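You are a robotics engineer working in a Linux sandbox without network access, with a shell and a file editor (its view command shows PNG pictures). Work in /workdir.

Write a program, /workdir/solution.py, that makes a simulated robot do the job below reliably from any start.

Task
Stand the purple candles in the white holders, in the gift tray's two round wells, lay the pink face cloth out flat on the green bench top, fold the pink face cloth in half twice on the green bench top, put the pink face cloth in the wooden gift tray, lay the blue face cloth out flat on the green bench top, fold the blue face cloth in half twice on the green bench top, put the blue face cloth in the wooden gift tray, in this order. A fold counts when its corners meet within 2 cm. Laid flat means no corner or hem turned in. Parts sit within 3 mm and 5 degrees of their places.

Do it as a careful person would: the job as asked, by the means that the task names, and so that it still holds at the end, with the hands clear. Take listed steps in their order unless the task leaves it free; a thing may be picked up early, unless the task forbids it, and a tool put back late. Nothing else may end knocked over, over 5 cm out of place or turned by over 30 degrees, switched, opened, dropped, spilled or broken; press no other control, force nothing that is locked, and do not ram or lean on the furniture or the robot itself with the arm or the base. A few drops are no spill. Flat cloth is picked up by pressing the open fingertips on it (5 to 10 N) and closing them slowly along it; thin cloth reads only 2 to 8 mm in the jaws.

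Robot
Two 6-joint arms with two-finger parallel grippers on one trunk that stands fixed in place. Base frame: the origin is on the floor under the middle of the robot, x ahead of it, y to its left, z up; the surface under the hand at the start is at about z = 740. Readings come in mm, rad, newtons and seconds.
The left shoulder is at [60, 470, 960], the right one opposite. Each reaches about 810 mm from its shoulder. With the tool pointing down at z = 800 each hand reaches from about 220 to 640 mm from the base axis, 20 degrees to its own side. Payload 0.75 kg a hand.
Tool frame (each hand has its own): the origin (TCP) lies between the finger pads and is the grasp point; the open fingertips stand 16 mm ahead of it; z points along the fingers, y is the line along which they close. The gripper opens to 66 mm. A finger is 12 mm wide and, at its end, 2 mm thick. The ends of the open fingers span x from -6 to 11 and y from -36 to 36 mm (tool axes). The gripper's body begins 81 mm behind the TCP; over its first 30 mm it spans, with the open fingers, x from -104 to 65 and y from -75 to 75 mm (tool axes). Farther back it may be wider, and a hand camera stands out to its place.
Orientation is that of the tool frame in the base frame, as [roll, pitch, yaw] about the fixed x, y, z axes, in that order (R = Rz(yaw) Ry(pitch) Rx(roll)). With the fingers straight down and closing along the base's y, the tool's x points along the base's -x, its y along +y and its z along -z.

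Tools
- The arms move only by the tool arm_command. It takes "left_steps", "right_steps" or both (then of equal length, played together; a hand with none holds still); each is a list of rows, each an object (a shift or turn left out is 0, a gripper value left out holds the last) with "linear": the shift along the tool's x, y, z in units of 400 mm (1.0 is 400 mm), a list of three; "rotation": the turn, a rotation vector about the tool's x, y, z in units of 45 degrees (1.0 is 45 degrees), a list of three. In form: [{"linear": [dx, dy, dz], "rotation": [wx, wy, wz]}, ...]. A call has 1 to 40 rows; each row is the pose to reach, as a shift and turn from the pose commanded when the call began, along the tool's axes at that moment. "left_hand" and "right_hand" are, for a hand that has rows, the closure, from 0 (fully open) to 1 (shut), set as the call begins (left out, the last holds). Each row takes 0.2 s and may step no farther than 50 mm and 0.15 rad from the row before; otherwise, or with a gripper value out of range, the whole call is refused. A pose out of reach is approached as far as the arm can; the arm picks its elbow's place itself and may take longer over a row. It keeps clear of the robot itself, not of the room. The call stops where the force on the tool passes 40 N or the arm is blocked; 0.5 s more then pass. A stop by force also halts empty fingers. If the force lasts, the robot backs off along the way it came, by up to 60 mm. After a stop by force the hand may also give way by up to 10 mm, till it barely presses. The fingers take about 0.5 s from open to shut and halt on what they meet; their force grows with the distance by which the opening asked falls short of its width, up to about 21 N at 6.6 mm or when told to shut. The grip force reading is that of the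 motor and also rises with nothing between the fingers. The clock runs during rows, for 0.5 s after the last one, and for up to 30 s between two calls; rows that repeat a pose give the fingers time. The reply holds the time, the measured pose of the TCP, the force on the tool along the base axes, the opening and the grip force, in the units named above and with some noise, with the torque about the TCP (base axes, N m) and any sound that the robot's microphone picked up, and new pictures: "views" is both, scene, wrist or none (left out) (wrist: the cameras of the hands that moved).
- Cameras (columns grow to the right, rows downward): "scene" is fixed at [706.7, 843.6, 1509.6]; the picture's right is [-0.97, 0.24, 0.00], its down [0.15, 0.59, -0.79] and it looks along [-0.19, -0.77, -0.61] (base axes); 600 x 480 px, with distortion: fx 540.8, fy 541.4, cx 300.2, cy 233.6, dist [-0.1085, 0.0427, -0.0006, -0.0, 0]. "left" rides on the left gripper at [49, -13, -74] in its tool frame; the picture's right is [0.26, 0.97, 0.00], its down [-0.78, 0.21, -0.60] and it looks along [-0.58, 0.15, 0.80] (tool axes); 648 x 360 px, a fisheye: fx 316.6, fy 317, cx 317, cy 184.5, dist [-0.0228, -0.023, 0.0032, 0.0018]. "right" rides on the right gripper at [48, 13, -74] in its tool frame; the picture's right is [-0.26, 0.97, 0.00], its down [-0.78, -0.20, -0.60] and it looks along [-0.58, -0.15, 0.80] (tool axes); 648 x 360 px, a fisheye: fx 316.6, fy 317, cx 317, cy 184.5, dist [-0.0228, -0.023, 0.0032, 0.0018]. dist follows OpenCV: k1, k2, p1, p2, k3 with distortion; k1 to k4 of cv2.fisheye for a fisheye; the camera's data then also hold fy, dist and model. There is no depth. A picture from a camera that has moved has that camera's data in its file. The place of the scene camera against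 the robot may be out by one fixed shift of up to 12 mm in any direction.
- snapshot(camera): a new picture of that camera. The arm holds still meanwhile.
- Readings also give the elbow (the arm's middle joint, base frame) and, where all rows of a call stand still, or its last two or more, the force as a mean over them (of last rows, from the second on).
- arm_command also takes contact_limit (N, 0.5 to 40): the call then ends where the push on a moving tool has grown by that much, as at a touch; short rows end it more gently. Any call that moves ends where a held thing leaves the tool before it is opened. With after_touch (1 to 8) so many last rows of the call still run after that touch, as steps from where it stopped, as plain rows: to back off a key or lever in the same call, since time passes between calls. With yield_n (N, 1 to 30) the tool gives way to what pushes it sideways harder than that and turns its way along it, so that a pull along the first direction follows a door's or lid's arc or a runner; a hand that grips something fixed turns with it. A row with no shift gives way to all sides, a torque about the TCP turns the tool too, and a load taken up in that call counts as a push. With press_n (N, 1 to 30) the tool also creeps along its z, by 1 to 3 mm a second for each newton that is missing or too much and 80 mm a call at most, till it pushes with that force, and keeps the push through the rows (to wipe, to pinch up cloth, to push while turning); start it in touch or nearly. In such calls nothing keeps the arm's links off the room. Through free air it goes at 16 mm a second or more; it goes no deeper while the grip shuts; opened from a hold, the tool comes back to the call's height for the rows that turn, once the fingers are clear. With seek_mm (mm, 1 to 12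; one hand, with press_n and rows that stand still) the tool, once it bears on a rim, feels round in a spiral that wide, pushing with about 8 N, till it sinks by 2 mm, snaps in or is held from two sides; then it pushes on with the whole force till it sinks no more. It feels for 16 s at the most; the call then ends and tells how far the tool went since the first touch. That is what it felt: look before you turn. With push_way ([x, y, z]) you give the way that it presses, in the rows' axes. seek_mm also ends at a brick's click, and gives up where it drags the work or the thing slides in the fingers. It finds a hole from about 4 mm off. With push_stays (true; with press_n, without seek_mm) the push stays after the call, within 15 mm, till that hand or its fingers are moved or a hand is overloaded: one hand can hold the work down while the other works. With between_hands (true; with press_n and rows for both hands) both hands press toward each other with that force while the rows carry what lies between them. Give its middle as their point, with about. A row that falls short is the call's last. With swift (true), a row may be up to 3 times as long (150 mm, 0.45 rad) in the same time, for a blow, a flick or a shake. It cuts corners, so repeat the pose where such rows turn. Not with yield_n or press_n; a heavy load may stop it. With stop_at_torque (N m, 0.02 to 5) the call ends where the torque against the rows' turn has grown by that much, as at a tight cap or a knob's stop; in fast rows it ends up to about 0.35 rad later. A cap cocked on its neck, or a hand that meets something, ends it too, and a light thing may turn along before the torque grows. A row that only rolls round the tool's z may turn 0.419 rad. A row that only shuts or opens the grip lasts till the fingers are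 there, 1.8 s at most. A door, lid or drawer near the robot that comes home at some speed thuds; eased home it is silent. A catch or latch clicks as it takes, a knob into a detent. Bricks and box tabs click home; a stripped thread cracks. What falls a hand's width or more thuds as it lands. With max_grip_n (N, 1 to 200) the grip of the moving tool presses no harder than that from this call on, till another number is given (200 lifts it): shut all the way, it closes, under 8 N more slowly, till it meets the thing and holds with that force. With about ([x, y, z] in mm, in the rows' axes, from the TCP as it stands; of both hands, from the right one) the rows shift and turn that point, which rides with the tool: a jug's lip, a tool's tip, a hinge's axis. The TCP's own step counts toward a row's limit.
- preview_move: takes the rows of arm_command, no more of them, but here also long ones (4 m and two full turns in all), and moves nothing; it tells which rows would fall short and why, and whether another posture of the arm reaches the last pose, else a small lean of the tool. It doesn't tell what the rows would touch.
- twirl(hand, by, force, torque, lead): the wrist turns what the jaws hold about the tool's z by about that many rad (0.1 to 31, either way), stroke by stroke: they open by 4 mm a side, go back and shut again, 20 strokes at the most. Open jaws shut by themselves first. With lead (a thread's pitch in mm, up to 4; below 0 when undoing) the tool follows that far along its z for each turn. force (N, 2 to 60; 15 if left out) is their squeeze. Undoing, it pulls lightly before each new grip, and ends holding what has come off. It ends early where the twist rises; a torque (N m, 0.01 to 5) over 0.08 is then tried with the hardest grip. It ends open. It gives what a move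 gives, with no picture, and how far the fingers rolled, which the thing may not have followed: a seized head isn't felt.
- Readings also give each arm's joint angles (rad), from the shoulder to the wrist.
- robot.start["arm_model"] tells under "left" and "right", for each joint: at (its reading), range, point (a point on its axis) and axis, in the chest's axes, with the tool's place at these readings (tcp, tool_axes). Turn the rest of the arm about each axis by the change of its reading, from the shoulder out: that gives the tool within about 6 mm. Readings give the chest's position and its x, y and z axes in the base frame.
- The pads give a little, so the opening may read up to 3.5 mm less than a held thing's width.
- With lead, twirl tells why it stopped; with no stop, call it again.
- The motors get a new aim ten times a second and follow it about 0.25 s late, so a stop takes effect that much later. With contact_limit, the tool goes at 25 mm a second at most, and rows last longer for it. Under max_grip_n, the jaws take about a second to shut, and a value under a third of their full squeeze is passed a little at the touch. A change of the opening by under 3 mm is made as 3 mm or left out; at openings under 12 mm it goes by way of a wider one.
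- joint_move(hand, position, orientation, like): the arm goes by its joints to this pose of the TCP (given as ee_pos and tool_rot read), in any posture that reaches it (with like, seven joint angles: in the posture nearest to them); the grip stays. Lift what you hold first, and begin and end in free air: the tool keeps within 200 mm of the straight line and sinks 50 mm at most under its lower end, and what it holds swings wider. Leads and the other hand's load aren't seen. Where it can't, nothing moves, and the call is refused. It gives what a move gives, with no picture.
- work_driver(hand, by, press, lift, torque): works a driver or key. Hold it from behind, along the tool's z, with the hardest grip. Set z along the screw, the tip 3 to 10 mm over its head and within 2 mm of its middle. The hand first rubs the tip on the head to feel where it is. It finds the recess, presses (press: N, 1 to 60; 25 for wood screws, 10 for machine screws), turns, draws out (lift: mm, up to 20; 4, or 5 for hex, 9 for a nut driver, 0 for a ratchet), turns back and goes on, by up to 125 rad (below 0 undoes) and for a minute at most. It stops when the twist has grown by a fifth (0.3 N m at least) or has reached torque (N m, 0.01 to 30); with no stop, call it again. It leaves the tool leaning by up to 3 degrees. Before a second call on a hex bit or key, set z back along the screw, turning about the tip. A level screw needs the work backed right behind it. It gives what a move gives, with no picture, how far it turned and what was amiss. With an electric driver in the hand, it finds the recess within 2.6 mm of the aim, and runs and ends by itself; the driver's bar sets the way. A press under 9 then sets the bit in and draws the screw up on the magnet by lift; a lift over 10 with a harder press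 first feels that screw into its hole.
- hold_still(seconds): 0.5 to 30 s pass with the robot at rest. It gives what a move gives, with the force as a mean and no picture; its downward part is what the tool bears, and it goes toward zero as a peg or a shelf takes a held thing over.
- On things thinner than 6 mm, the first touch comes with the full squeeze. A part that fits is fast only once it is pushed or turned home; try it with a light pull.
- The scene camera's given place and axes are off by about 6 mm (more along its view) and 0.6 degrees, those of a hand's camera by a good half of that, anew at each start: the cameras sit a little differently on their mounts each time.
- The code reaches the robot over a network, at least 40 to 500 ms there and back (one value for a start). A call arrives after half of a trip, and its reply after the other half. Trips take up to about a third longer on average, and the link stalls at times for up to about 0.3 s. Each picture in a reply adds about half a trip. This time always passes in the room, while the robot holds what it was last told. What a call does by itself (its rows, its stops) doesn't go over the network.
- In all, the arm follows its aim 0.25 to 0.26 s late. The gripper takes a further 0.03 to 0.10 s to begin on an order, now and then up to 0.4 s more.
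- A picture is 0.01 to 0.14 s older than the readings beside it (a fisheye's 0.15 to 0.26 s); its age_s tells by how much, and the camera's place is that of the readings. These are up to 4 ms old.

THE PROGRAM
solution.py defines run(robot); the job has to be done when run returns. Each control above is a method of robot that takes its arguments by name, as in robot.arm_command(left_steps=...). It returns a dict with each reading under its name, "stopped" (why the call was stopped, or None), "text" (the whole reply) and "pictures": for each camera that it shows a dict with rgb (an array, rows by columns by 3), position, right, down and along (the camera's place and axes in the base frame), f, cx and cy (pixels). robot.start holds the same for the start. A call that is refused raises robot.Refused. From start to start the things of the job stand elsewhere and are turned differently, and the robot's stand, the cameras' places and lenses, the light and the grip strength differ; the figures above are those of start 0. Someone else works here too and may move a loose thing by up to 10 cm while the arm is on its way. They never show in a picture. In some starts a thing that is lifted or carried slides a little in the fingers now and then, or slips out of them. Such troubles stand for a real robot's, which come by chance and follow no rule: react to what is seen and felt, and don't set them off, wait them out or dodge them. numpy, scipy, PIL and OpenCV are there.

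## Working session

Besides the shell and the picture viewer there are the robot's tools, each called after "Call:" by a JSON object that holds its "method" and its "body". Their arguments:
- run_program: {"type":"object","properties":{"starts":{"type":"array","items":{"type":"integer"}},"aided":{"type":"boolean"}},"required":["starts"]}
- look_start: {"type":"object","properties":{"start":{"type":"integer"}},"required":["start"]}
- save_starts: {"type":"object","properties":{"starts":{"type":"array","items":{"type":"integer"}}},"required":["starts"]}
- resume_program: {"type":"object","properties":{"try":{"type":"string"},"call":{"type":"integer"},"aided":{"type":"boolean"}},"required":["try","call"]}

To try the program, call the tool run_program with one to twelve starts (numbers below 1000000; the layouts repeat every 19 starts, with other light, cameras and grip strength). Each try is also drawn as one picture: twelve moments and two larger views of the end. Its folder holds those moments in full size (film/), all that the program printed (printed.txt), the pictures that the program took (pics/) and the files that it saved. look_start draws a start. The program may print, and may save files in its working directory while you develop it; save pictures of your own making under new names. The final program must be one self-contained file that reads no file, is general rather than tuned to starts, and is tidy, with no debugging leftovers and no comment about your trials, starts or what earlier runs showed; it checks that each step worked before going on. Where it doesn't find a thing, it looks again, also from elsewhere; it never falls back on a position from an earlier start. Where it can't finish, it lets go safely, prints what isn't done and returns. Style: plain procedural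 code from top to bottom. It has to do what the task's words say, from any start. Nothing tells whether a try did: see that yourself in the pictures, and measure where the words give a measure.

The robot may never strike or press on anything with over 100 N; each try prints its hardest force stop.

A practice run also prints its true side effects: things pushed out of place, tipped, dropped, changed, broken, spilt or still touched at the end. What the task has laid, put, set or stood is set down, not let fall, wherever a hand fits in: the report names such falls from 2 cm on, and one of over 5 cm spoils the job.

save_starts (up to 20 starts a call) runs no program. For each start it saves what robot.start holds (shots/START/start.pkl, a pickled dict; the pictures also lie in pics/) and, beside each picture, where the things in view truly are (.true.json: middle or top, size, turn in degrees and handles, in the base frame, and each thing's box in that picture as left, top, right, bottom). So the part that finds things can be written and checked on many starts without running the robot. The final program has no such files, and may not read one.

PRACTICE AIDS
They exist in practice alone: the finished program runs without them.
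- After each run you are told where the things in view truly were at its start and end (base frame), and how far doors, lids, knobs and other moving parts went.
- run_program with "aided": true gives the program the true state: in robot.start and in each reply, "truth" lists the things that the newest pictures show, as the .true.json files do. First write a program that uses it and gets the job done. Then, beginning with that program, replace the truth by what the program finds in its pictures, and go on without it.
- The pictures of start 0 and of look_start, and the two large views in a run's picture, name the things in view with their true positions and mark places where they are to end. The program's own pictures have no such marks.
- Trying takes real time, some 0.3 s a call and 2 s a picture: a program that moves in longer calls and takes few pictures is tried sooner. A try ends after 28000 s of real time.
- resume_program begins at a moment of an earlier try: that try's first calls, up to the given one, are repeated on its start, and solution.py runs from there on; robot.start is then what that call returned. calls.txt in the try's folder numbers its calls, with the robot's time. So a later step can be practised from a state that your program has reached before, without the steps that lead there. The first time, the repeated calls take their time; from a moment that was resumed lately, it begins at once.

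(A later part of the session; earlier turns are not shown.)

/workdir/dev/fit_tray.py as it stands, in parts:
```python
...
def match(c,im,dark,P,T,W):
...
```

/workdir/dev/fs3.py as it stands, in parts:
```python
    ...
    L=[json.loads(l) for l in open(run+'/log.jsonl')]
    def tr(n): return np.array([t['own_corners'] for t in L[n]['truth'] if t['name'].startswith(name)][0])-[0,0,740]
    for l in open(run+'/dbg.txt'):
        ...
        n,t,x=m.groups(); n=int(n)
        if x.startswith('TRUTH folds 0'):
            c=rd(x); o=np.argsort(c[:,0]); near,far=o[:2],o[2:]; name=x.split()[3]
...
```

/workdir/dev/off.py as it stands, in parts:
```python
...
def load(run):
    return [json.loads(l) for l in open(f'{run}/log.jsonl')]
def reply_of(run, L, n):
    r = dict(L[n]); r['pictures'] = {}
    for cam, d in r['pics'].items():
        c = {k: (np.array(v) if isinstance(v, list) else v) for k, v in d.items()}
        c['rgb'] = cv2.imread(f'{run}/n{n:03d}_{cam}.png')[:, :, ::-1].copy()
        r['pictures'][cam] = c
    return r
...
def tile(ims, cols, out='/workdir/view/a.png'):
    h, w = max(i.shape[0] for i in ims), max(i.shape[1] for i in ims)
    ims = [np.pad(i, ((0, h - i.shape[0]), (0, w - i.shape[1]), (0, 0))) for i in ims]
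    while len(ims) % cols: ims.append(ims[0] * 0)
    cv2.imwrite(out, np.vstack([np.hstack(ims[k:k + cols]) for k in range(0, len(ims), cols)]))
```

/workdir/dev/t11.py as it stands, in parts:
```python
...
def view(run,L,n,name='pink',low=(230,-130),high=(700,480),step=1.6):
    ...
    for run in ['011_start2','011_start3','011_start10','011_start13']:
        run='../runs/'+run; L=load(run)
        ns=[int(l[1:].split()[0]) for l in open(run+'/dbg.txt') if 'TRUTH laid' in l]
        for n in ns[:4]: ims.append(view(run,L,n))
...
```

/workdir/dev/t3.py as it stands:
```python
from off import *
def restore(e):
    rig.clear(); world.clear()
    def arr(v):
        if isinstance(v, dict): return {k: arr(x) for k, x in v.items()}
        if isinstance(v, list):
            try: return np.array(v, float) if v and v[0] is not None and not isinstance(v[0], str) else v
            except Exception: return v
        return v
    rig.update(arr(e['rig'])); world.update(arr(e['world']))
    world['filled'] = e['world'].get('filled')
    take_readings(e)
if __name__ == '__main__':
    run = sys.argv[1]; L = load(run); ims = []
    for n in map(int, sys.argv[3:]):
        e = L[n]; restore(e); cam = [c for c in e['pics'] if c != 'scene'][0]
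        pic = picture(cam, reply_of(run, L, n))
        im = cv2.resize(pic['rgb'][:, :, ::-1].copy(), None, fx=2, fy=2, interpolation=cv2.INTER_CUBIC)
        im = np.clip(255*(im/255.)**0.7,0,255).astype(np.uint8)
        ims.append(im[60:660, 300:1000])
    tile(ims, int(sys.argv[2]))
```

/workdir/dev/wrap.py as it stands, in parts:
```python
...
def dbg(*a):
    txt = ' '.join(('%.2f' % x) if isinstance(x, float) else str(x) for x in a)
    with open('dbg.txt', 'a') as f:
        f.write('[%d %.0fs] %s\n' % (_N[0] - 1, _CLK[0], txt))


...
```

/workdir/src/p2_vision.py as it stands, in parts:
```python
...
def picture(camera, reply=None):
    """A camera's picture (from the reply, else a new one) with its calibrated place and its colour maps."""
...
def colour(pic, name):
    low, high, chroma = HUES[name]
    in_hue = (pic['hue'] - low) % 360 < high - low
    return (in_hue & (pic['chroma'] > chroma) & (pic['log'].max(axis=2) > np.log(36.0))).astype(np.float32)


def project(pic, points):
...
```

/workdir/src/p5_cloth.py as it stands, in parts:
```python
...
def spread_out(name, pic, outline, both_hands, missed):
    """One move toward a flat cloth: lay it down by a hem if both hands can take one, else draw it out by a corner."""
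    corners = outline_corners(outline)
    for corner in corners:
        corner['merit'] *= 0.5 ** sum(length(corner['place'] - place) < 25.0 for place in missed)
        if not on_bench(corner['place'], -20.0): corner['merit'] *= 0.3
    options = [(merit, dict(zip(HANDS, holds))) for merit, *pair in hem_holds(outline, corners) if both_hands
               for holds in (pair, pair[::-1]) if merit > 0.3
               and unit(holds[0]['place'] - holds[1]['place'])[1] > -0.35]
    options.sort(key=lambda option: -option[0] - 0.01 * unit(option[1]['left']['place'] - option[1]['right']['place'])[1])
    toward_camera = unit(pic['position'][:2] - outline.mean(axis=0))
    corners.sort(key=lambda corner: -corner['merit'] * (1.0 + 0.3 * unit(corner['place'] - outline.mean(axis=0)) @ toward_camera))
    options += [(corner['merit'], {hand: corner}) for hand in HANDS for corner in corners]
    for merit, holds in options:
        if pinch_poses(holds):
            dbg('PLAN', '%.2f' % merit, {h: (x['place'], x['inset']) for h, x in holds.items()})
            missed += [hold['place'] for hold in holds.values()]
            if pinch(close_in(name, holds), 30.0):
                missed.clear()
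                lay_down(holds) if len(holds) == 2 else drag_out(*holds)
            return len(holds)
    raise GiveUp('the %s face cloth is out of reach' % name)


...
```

View /workdir/view/a.png

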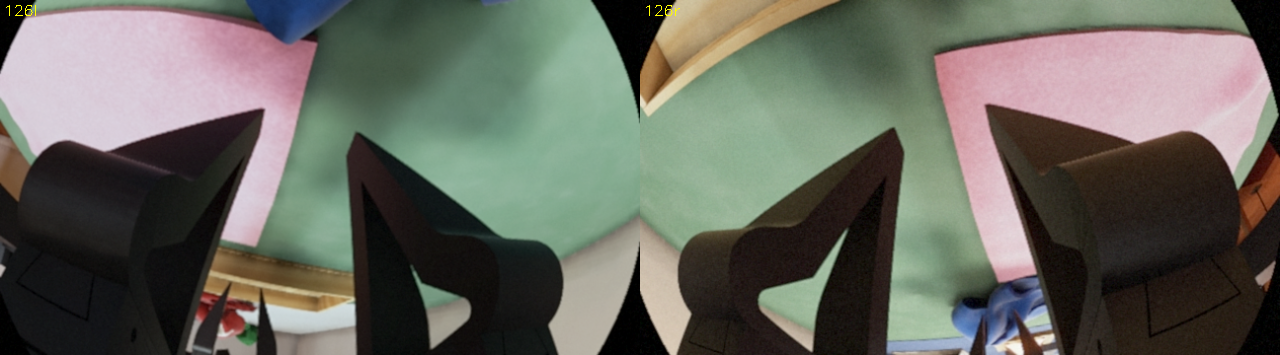

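```bash
cd /workdir/dev && cat > pv.py <<'EOF'
"""pv.py cols RUN:n,n,n ... plan views with the planned holds"""
from t11 import *
import re
ims=[]; low=(230,-200); high=(720,500); step=float(sys.argv[2])
for a in sys.argv[3:]:
    run,ns=a.split(':'); run='../runs/'+run; L=load(run); D=open(run+'/dbg.txt').read().split('\n')
    for n in map(int,ns.split(',')):
        name=[l.split()[5] for l in D if l.startswith(f'[{n} ') and 'TRUTH folds' in l][0]
        im=view(run,L,n,name,low,high,step); f=lambda p:(int((p[1]-low[1])/step),int((p[0]-low[0])/step))
        for l in D:
            if l.startswith(f'[{n} ') and 'PLAN' in l:
                for h,p in re.findall(r"'(left|right)': \(array\((\[.*?\])\)",l): cv2.putText(im,h[0].upper(),(f(eval(p))[0]-5,f(eval(p))[1]+5),0,.5,(0,0,255),2)
        ims.append(im)
tile(ims,int(sys.argv[1]))
EOF
python3 pv.py 6 2.2 029_start5:98,108,116,127,138,149,160,170,180,192,202,211 029_start11:200,210,221,232,243,254,265,273,281,289,299,310; cd ..; grep SHAPE runs/029_start4/dbg.txt | cut -c1-90 | sed -n 4,9p
```

```text
[235 428s] SHAPE 0 [259.6 234.5] misfit 5 area 0.92 [414.6  61.5]
[246 455s] SHAPE 0 [260.  247.4] misfit 13 area 0.94 [414.5  63.2]
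[257 482s] SHAPE 0 [259.6 245.6] misfit 5 area 0.95 [424.   66.1]
[266 502s] SHAPE 0 [256.5 252.5] misfit 6 area 0.97 [447.4  70.7]
[277 530s] SHAPE 0 [261.  254.7] misfit 10 area 0.98 [424.5  68.7]
[288 558s] SHAPE 0 [260.7 254.6] misfit 9 area 0.99 [425.2  69. ]
```

View /workdir/view/a.png

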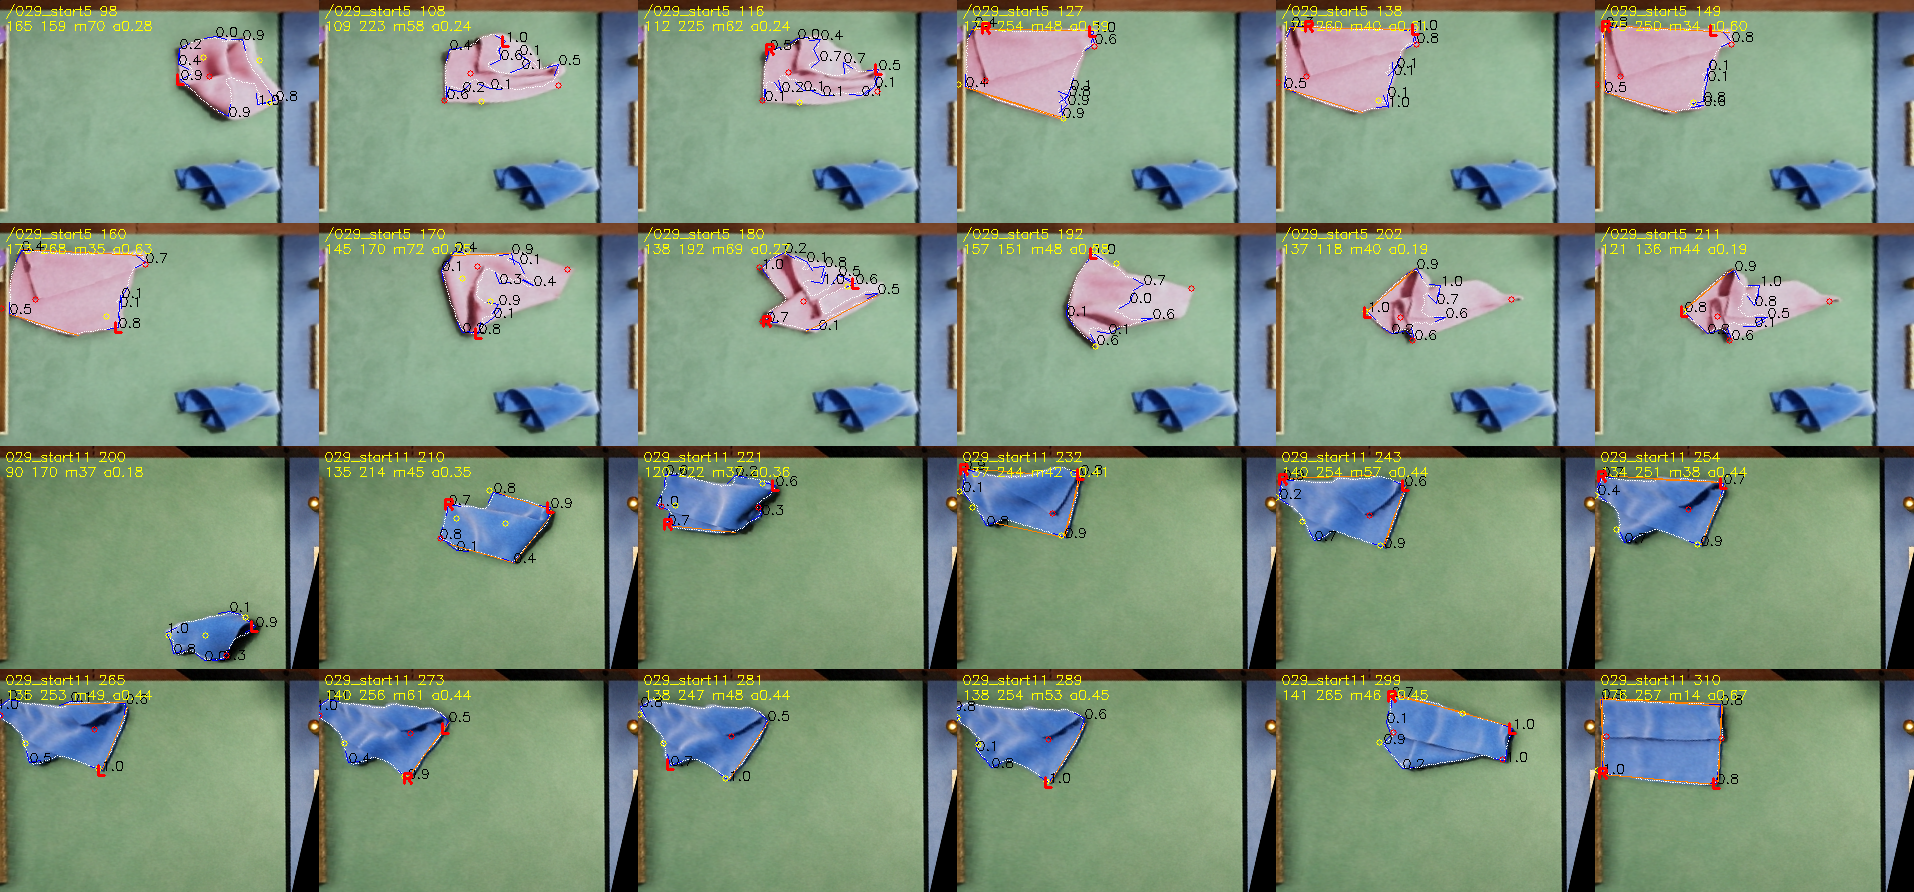

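```bash
cd /workdir/dev && cat > t14.py <<'EOF'
from t3 import *
import re
for run in sorted(glob.glob('../runs/029*')):
    L=load(run); D=open(run+'/dbg.txt').read().split('\n'); done=set()
    for l in D:
        m=re.match(r'\[(\d+) .*TRUTH folds 0 (\w+).*open (\S+)',l)
        if not m or float(m.group(3))<0.6 or m.group(2) in done: continue
        n=int(m.group(1)); name=m.group(2)
        if float(m.group(3))<0.95 and 'start5' not in run: continue
        done.add(name); restore(L[n]); pic=picture('scene',reply_of(run,L,n))
        c=np.array([t['own_corners'] for t in L[n]['truth'] if t['name'].startswith(name)][0])
        mid=c.mean(0); poly=project(pic,mid+(c-mid)*0.8).astype(np.int32); mk=np.zeros((480,600),np.uint8); cv2.fillConvexPoly(mk,cv2.convexHull(poly),1)
        lg=pic['log']; r=lg[...,0]-lg[...,1]; b=lg[...,2]-lg[...,1]
        g=colour(pic,'green')>0
        q=lambda v:' '.join('%5.2f'%x for x in np.percentile(v,[2,50,98]))
        print(run[-7:],name[0],'+' if pic['position'][1]>0 else '-','r',q(r[mk>0]),' b',q(b[mk>0]),'G %3d'%np.median(pic['rgb'][...,1][mk>0]),'| bench r',q(r[g]),' b',q(b[g]))
EOF
python3 t14.py
```

```text
_start0 p + r  0.22  0.26  0.30  b  0.07  0.08  0.10 G 168 | bench r -0.31 -0.23 -0.17  b -0.28 -0.22 -0.18
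_start0 b + r -0.52 -0.36 -0.27  b  0.32  0.38  0.46 G 132 | bench r -0.31 -0.23 -0.18  b -0.28 -0.22 -0.18
_start1 p + r  0.17  0.19  0.23  b  0.07  0.08  0.10 G 182 | bench r -0.32 -0.23 -0.18  b -0.25 -0.20 -0.16
_start1 b + r -0.35 -0.30 -0.26  b  0.32  0.35  0.40 G 146 | bench r -0.32 -0.23 -0.18  b -0.25 -0.19 -0.16
start11 p + r  0.28  0.31  0.36  b  0.04  0.05  0.07 G 176 | bench r -0.28 -0.20 -0.14  b -0.33 -0.28 -0.23
start11 b + r -0.34 -0.29 -0.23  b  0.33  0.36  0.41 G 139 | bench r -0.27 -0.20 -0.14  b -0.33 -0.28 -0.23
start12 p + r  0.21  0.25  0.39  b  0.05  0.07  0.10 G 196 | bench r -0.32 -0.24 -0.17  b -0.31 -0.25 -0.19
_start4 p - r  0.26  0.31  0.37  b -0.00  0.05  0.06 G 162 | bench r -0.21 -0.17 -0.11  b -0.31 -0.26 -0.21
_start5 p - r  0.13  0.16  0.27  b  0.07  0.09  0.12 G 179 | bench r -0.29 -0.22 -0.14  b -0.24 -0.18 -0.14
_start6 p + r  0.27  0.30  0.33  b  0.07  0.08  0.10 G 160 | bench r -0.29 -0.22 -0.15  b -0.29 -0.24 -0.19
_start6 b + r -0.43 -0.38 -0.35  b  0.39  0.41  0.44 G 122 | bench r -0.29 -0.22 -0.16  b -0.29 -0.24 -0.19
_start7 p - r  0.27  0.32  0.39  b  0.08  0.10  0.11 G 170 | bench r -0.26 -0.21 -0.14  b -0.28 -0.23 -0.18
_start7 b - r -0.53 -0.47 -0.43  b  0.43  0.47  0.52 G 126 | bench r -0.26 -0.21 -0.16  b -0.28 -0.23 -0.17
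_start8 p - r  0.22  0.26  0.30  b  0.05  0.06  0.07 G 170 | bench r -0.26 -0.21 -0.14  b -0.31 -0.25 -0.19
_start9 p + r  0.32  0.35  0.38  b  0.07  0.08  0.09 G 164 | bench r -0.26 -0.20 -0.14  b -0.30 -0.26 -0.20
```

```bash
cd /workdir; ls; wc -l src/*.py; cat build.sh; cat dev/x.py; cat dev/wrap.py
```

```text
__pycache__
build.sh
dev
last.sh
pics
runs
sheet.py
shots
solution.py
src
start0
tools_sheet.py
view
   51 src/p0_head.py
  236 src/p1_motion.py
  306 src/p2_vision.py
  331 src/p3_parts.py
  119 src/p4_seecloth.py
  419 src/p5_cloth.py
 1462 total
#!/bin/bash
# usage: build.sh experiment.py [run call]   (dev build with logging)
cd /workdir; cat src/p*.py $1 dev/wrap.py > solution.py
if [ -n "$2" ]; then python3 - "$2" "$3" >> solution.py <<'PY'
import sys, json, pickle
run, n = 'runs/' + sys.argv[1], int(sys.argv[2])
L = [json.loads(l) for l in open(run + '/log.jsonl')]
e = [x for x in L[:n + 1] if 'rig' in x][-1]
s = int(run.split('start')[1].split('_')[0])
model = e['rig']['left'].get('model') and {h: e['rig'][h]['model'] for h in ('left', 'right')} or pickle.load(open(f'shots/{s % 19}/start.pkl', 'rb'))['arm_model']
print('STATE = ' + repr({'rig': e['rig'], 'world': e['world'], 'model': model}))
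PY
fi
python3 -m py_compile solution.py && date
MOVES = 14


def run(robot):
    set_up(robot)
    survey()
    stand_candles()
    dbg('CANDLES DONE')
    for name in SPOTS:
        try:
            pack_cloth(name)
            dbg('PACKED', name)
        except GiveUp as problem:
            dbg('GAVE UP', problem)
            print(problem)
            break
    free_hands()
    park()


# ======== development only ========
import json as _json, time as _time, traceback as _tb, pickle as _pk
_N = [0]; _T0 = [0]; TRUTH = {}; _CLK = [0]
np.set_printoptions(precision=1, suppress=True, linewidth=200)


def dbg(*a):
    txt = ' '.join(('%.2f' % x) if isinstance(x, float) else str(x) for x in a)
    with open('dbg.txt', 'a') as f:
        f.write('[%d %.0fs] %s\n' % (_N[0] - 1, _CLK[0], txt))


def dump(name, **k):
    with open('d%03d_%s.pkl' % (_N[0] - 1, name), 'wb') as f:
        _pk.dump(k, f)


def _plain(v):
    if isinstance(v, dict): return {k: _plain(x) for k, x in v.items() if k not in ('robot', 'model_')}
    if isinstance(v, (list, tuple)): return [_plain(x) for x in v]
    return v.tolist() if hasattr(v, 'tolist') else v


def _log(name, kw, r):
    e = {k: v for k, v in r.items() if k not in ('pictures', 'text', 'arm_model')}
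    e['call'] = name; e['real'] = _time.time() - _T0[0]
    e['kw'] = {k: (len(v) if k.endswith('steps') else v) for k, v in kw.items()}
    e['last'] = {k: v[-1] for k, v in kw.items() if k.endswith('steps')}
    e['pics'] = {c: {k: v for k, v in p.items() if k != 'rgb'} for c, p in (r.get('pictures') or {}).items()}
    if e['pics']:
        e['rig'] = rig; e['world'] = {k: v for k, v in world.items() if k != 'heaps'}
    for c, p in (r.get('pictures') or {}).items():
        cv2.imwrite('n%03d_%s.png' % (_N[0], c), np.ascontiguousarray(p['rgb'][:, :, ::-1]))
    for t in r.get('truth') or []:
        if 'cloth' in t['name']: TRUTH[t['name'].split()[0]] = t
    with open('log.jsonl', 'a') as f:
        f.write(_json.dumps(_plain(e)) + '\n')
    _N[0] += 1; _CLK[0] = r.get('clock', _CLK[0])
    if r.get('stopped'): dbg('STOPPED', r['stopped'][:110])
    for k in r:
        if 'out of reach' in k: dbg('SHORT', k[:6], r[k])
    if 'sound' in r.get('text', ''): dbg('SOUND', [l for l in r['text'].split('\n') if 'sound' in l])


class _Proxy:
    def __init__(self, robot):
        self._r = robot; self.start = robot.start; self.Refused = robot.Refused
        _T0[0] = _time.time(); _log('start', {}, robot.start)

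    def __getattr__(self, name):
        def call(**kw):
            r = getattr(self._r, name)(**kw)
            _log(name, kw, r)
            return r
        return call


def _arr(v):
    if isinstance(v, dict): return {k: (x if k == 'model' else _arr(x)) for k, x in v.items()}
    if isinstance(v, list):
        try: return np.array(v, float) if v and v[0] is not None and not isinstance(v[0], str) else v
        except Exception: return v
    return v


def resume(robot):
    rig.clear(); world.clear()
    rig.update(_arr(STATE['rig'])); world.update(_arr(STATE['world'])); rig['robot'] = robot
    for h in HANDS:
        rig[h]['model'] = STATE['model'][h]; rig[h]['lead'] = np.zeros(7)
    take_readings(robot.hold_still(seconds=0.5))
    for h in HANDS: rig[h]['sent_axes'] = rig[h]['read_axes']


def tell(name='pink', tag=''):
    if name not in TRUTH: return
    t = TRUTH[name]; c = np.array(t['own_corners'])
    dbg('TRUTH', tag, name, ' '.join('%d,%d,%d' % (p[0], p[1], p[2] - 740) for p in c), 'sides', length((c - np.roll(c, -1, 0))[:, :2]).round().astype(int).tolist(),
        'spread %d' % length(c[:, None, :2] - c[:, :2]).max(), 'open', t.get('lies_open'), 'top %d' % (t.get('top_z', 740) - 740))
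    return c


_run = run


def run(robot):
    try:
        _run(_Proxy(robot))
    except Exception:
        dbg(_tb.format_exc()); print(_tb.format_exc()[-700:])
    print('real %.0f s' % (_time.time() - _T0[0]))
```

```bash
cd /workdir; cat src/p0_head.py src/p1_motion.py
```

```text
"""Pack the gift tray: stand the candles in their holders in the wells, then flatten, fold and pack both face cloths.

Lengths are in mm and angles in rad. A pose is [x, y, z, yaw, lean_x, lean_y]: the TCP, the turn about the vertical
(0: the fingers close along y and the camera looks along x) and the lean of the fingers away from straight down.
"""
import itertools

import cv2
import numpy as np
from scipy.ndimage import maximum_filter1d
from scipy.optimize import least_squares
from scipy.spatial.transform import Rotation

HANDS = ('left', 'right')
SIDE = {'left': 1.0, 'right': -1.0}
TABLE = 740.0
UP = np.array([0.0, 0.0, 1.0])
FINGERTIP = np.array([3.0, 0.0, 16.0])   # middle between the fingertips, tool frame
OPEN = 66.0
WRIST_TO_TCP = 200.0
PLAY = np.array([3.3, 11.5, 0.0, 8.0, 3.0, 3.5, 3.0]) / 1000   # how far a joint's aim must lead it against friction
ARM, REACH = 605.0, 587.0                # shoulder to wrist: stretched out, and with a reserve
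LOWEST_UPPER_ARM = 0.19
STAND_FRONT = 170.0
HULL = np.array([[x, y * sign, z] for sign in (-1, 1) for x, y, z in   # outermost points of a hand, tool frame
                 [(85, 25, -85), (80, 25, -115), (-104, 25, -90), (0, 75, -85), (35, 35, -200), (-35, 35, -200)]], float)

TRAY_HALF = np.array([200.0, 90.0])      # tray frame: x from the wells' end to the far end, z from the bench top
TRAY_WALL, TRAY_HEIGHT, TRAY_FLOOR = 7.0, 34.0, 5.0
BLOCK_END, BLOCK_HEIGHT = -130.0, 24.0
WELLS, WELL_RADIUS = np.array([[-165.2, -41.6], [-165.2, 41.6]]), 25.3
PARTS = {'holder': {'radius': 24.3, 'height': 48.0, 'grip': 25.0},
         'candle': {'radius': 19.3, 'height': 62.0, 'grip': 21.0}}
HOLDER_BORE, HOLDER_FLOOR = 20.3, 5.0

CLOTH, LAYER = 257.0, 5.5                # a face cloth's side and thickness
SPOTS = {'pink': 106.0, 'blue': -40.0}   # where along the tray each cloth is to lie
FAR_LOOK, NEAR_LOOK = (115.0, 0.0, 40), (45.0, 15.0, 16)   # distance back, distance past the place, how far to search
MOVES = 20                               # the most moves spent on one cloth

HUES = {'pink': (-14, 30, 0.10), 'purple': (38, 85, 0.20), 'blue': (105, 165, 0.16),
        'green': (180, 255, 0.13), 'wood': (-85, -38, 0.12)}

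rig = {}      # the robot and, for each hand, its readings and its calibration
world = {}    # what has been found on the bench


class GiveUp(Exception):
    """A step could not be finished."""


# ---------------------------------------------------------------- geometry

def turn(vector):
    return Rotation.from_rotvec(vector).as_matrix()


def rotation_vector(matrix):
    return Rotation.from_matrix(matrix).as_rotvec()


def heading(angle):
    return np.array([np.cos(angle), np.sin(angle)])


def bearing(vector):
    return np.arctan2(vector[1], vector[0])


def wrap(angle):
    return (angle + np.pi) % (2 * np.pi) - np.pi


def length(vector):
    return np.linalg.norm(vector, axis=-1)


def unit(vector):
    return vector / (np.linalg.norm(vector, axis=-1, keepdims=True) + 1e-9)


def turned(vector, angle):
    return turn(UP * angle)[:2, :2] @ vector


def leaning(lean):
    return turn([lean[1], -lean[0], 0.0])


def tool_axes(pose):
    return leaning(pose[4:]) @ turn(UP * pose[3]) @ np.diag([-1.0, 1.0, -1.0])


def yaw_and_lean(axes):
    lean = unit(axes[:2, 2]) * np.arccos(np.clip(-axes[2, 2], -1.0, 1.0))
    return bearing(-(leaning(-lean) @ axes)[:, 0]), lean


def wrist_offset(hand, position, axes):
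    return position - WRIST_TO_TCP * axes[:, 2] - rig[hand]['shoulder']


def arm_plane(hand, position, axes):
    return turn(UP * bearing(wrist_offset(hand, position, axes)))


def as_read(hand, pose):
    """The position and axes that the readings show when the hand truly has this pose."""
    position, axes = pose[:3] - rig[hand]['shift'], tool_axes(pose)
    return position, turn(-arm_plane(hand, position, axes) @ rig[hand]['tilt']) @ axes


def in_reach(hand, pose):
    wrist = wrist_offset(hand, *as_read(hand, pose))
    upper_arm = np.arcsin(wrist[2] / length(wrist)) + np.arccos(min(1.0, length(wrist) / ARM))
    return length(wrist) <= REACH and upper_arm >= LOWEST_UPPER_ARM


def arm_bearing(hand, xy):
    return bearing(xy[:2] - rig[hand]['shoulder'][:2])


def pose_at(hand, tip, yaw, lean=(0.0, 0.0)):
    """The pose with the fingertips at tip; the yaw is taken within the wrist's range."""
    middle = arm_bearing(hand, np.asarray(tip, float))
    pose = np.r_[tip, middle + wrap(yaw - middle), lean]
    pose[:3] -= tool_axes(pose) @ FINGERTIP
    return pose


def rolled_pose(hand, tip, yaw, lean, roll):
    """A pose that leans forward about the closing line, and is then rolled (a lean vector) as a whole."""
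    return pose_at(hand, tip, *yaw_and_lean(leaning(roll) @ tool_axes(np.r_[tip, yaw, lean * heading(yaw)])))


def reaching(hand, tip, yaw, lean=(0.0, 0.0)):
    """The pose at this lean, or leaning as much farther away from the shoulder as the reach needs."""
    outward = heading(arm_bearing(hand, np.asarray(tip, float)))
    for angle in np.arange(0.0, 1.2, 0.035):
        pose = pose_at(hand, tip, yaw, lean + angle * outward)
        if in_reach(hand, pose):
            break
    return pose


def tip_of(pose):
    return pose[:3] + tool_axes(pose) @ FINGERTIP


def shifted(pose, shift):
    return pose + np.r_[shift, 0.0, 0.0, 0.0]


def backed(pose, distance):
    return shifted(pose, -distance * tool_axes(pose)[:, 2])


# ---------------------------------------------------------------- readings and moves

def update_pose(hand):
    """Turn a hand's readings into its true pose, by its calibration."""
    arm = rig[hand]
    axes = turn(arm_plane(hand, arm['read_at'], arm['read_axes']) @ arm['tilt']) @ arm['read_axes']
    yaw, lean = yaw_and_lean(axes)
    middle = arm_bearing(hand, arm['read_at'])
    arm['axes'] = axes
    arm['pose'] = np.r_[arm['read_at'] + arm['shift'], middle + wrap(yaw - middle), lean]


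def take_readings(reply):
    for hand in HANDS:
        if hand + '_ee_pos' in reply:
            arm = rig[hand]
            arm['read_at'] = np.array(reply[hand + '_ee_pos'], float)
            arm['read_axes'] = Rotation.from_euler('xyz', reply[hand + '_tool_rot']).as_matrix()
            arm['angles'], arm['width'] = np.array(reply[hand + '_joint angles']), reply[hand + '_width']
            update_pose(hand)
    return reply


def set_up(robot):
    rig.clear()
    world.clear()
    rig.update(robot=robot, scene_shift=np.zeros(3))
    for hand in HANDS:
        model = robot.start['arm_model'][hand]
        rig[hand] = {'model': model, 'shoulder': np.add(robot.start['chest position'], model['point'][1]),
                     'tilt': np.zeros(3), 'shift': np.zeros(3), 'mount': np.zeros(3), 'lead': np.zeros(7)}
    take_readings(robot.hold_still(seconds=0.5))
    for hand in HANDS:
        rig[hand]['sent_axes'] = rig[hand]['read_axes']


def jacobian(hand, angles):
    """The TCP's shift and turn for a turn of each joint."""
    model = rig[hand]['model']
    points, axes = np.array(model['point'] + [model['tcp']], float), np.array(model['axis'], float)
    for joint, change in enumerate(angles - model['at']):
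        rotation = turn(axes[joint] * change)
        points[joint:] = points[joint] + (points[joint:] - points[joint]) @ rotation.T
        axes[joint:] = axes[joint:] @ rotation.T
    return np.vstack([np.cross(axes, points[-1] - points[:-1]).T, axes.T])


def rows_through(hand, poses):
    """The rows that take the hand through true poses, with the aims leading the joints the way they turn."""
    arm, rows = rig[hand], []
    angles, lead, wanted, sent = arm['angles'], arm['lead'], arm['lead'], arm['sent_axes']
    weight = np.array([1.0, 1.0, 1.0, 200.0, 200.0, 200.0])
    for before, pose in zip([arm['pose']] + poses, poses):
        rates = jacobian(hand, angles)
        step = np.r_[pose[:3] - before[:3], rotation_vector(tool_axes(pose) @ tool_axes(before).T)]
        change = np.linalg.lstsq(rates * weight[:, None], step * weight, rcond=0.02)[0]
        angles, wanted = angles + change, np.clip(wanted + 8.0 * change, -PLAY, PLAY)
        lead = lead + np.clip(wanted - lead, -PLAY, PLAY)
        extra = rates @ (lead - arm['lead'])
        position, axes = as_read(hand, pose)
        axes = turn(extra[3:]) @ axes
        rows.append({'linear': (sent.T @ (position + extra[:3] - arm['read_at']) / 400.0).tolist(),
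                     'rotation': (rotation_vector(sent.T @ axes @ arm['read_axes'].T @ sent) / (np.pi / 4)).tolist()})
    arm['lead'] = lead
    return rows


def send(rows, grip, options):
    """One arm_command; grip is the opening, for all hands that have rows or by hand."""
    for hand in rows:
        options[hand + '_steps'] = rows[hand]
        opening = grip.get(hand) if isinstance(grip, dict) else grip
        if opening is not None:
            options[hand + '_hand'] = float(np.clip(1.0 - opening / OPEN, 0.0, 1.0))
    reply = take_readings(rig['robot'].arm_command(**options))
    for hand in rows:
        arm = rig[hand]
        arm['sent_axes'] = arm['sent_axes'] @ turn(np.array(rows[hand][-1]['rotation']) * np.pi / 4)
        if 'measured' in (reply['stopped'] or '') or length(rotation_vector(arm['sent_axes'].T @ arm['read_axes'])) > 0.12:
            arm['sent_axes'], arm['lead'] = arm['read_axes'], np.zeros(7)
    return reply


def move(paths, speed=190.0, grip=None, rest=0, views=None, **options):
    """Move hands together through lists of poses of equal length; speed (mm/s) may be given for each leg."""
    hands = list(paths)
    legs = np.array([[rig[hand]['pose']] + list(paths[hand]) for hand in hands]).transpose(1, 0, 2)
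    speeds = np.broadcast_to(speed, len(legs) - 1)
    steps = []
    for start, end, leg_speed in zip(legs, legs[1:], speeds):
        swing = np.abs(end[:, 3] - start[:, 3]) + length(end[:, 4:] - start[:, 4:])
        count = int(np.ceil(max(length(end[:, :3] - start[:, :3]).max() / (0.2 * leg_speed), swing.max() / 0.12, 1)))
        steps += [start + (end - start) * k / count for k in range(1, count + 1)]
    steps += [steps[-1]] * max(rest, 2 - len(steps))
    for first in range(0, len(steps), 40):
        part = steps[first:first + 40]
        rows = {hand: rows_through(hand, [step[k] for step in part]) for k, hand in enumerate(hands)}
        last = {'views': views} if views and first + 40 >= len(steps) else {}
        reply = send(rows, grip, {**options, **last})
        if reply['stopped']:
            break
    return reply


def go(hand, *poses, **options):
    return move({hand: poses}, **options)


def stay(hands, rows=2, grip=None, **options):
    """Keep the commanded poses while the fingers move or the tool presses."""
    still = [{'linear': [0.0, 0.0, 0.0], 'rotation': [0.0, 0.0, 0.0]}] * rows
    return send({hand: still for hand in hands}, grip, options)


def raised(hand, height):
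    """The hand's present pose with the fingertips at least this high over the bench."""
    pose = rig[hand]['pose']
    return shifted(pose, UP * max(0.0, TABLE + height - tip_of(pose)[2]))


def parking_pose(hand):
    return pose_at(hand, np.r_[rig[hand]['shoulder'][:2] + [185.0, -20.0 * SIDE[hand]], TABLE + 250.0], 0.0)


def park(hands=HANDS, views=None):
    """Lift the hands and take them out of the scene camera's way."""
    hands = [hand for hand in hands if length(rig[hand]['pose'][:3] - parking_pose(hand)[:3]) > 30.0] or hands[:1]
    return move({hand: [raised(hand, 130.0), parking_pose(hand)] for hand in hands}, views=views)
```

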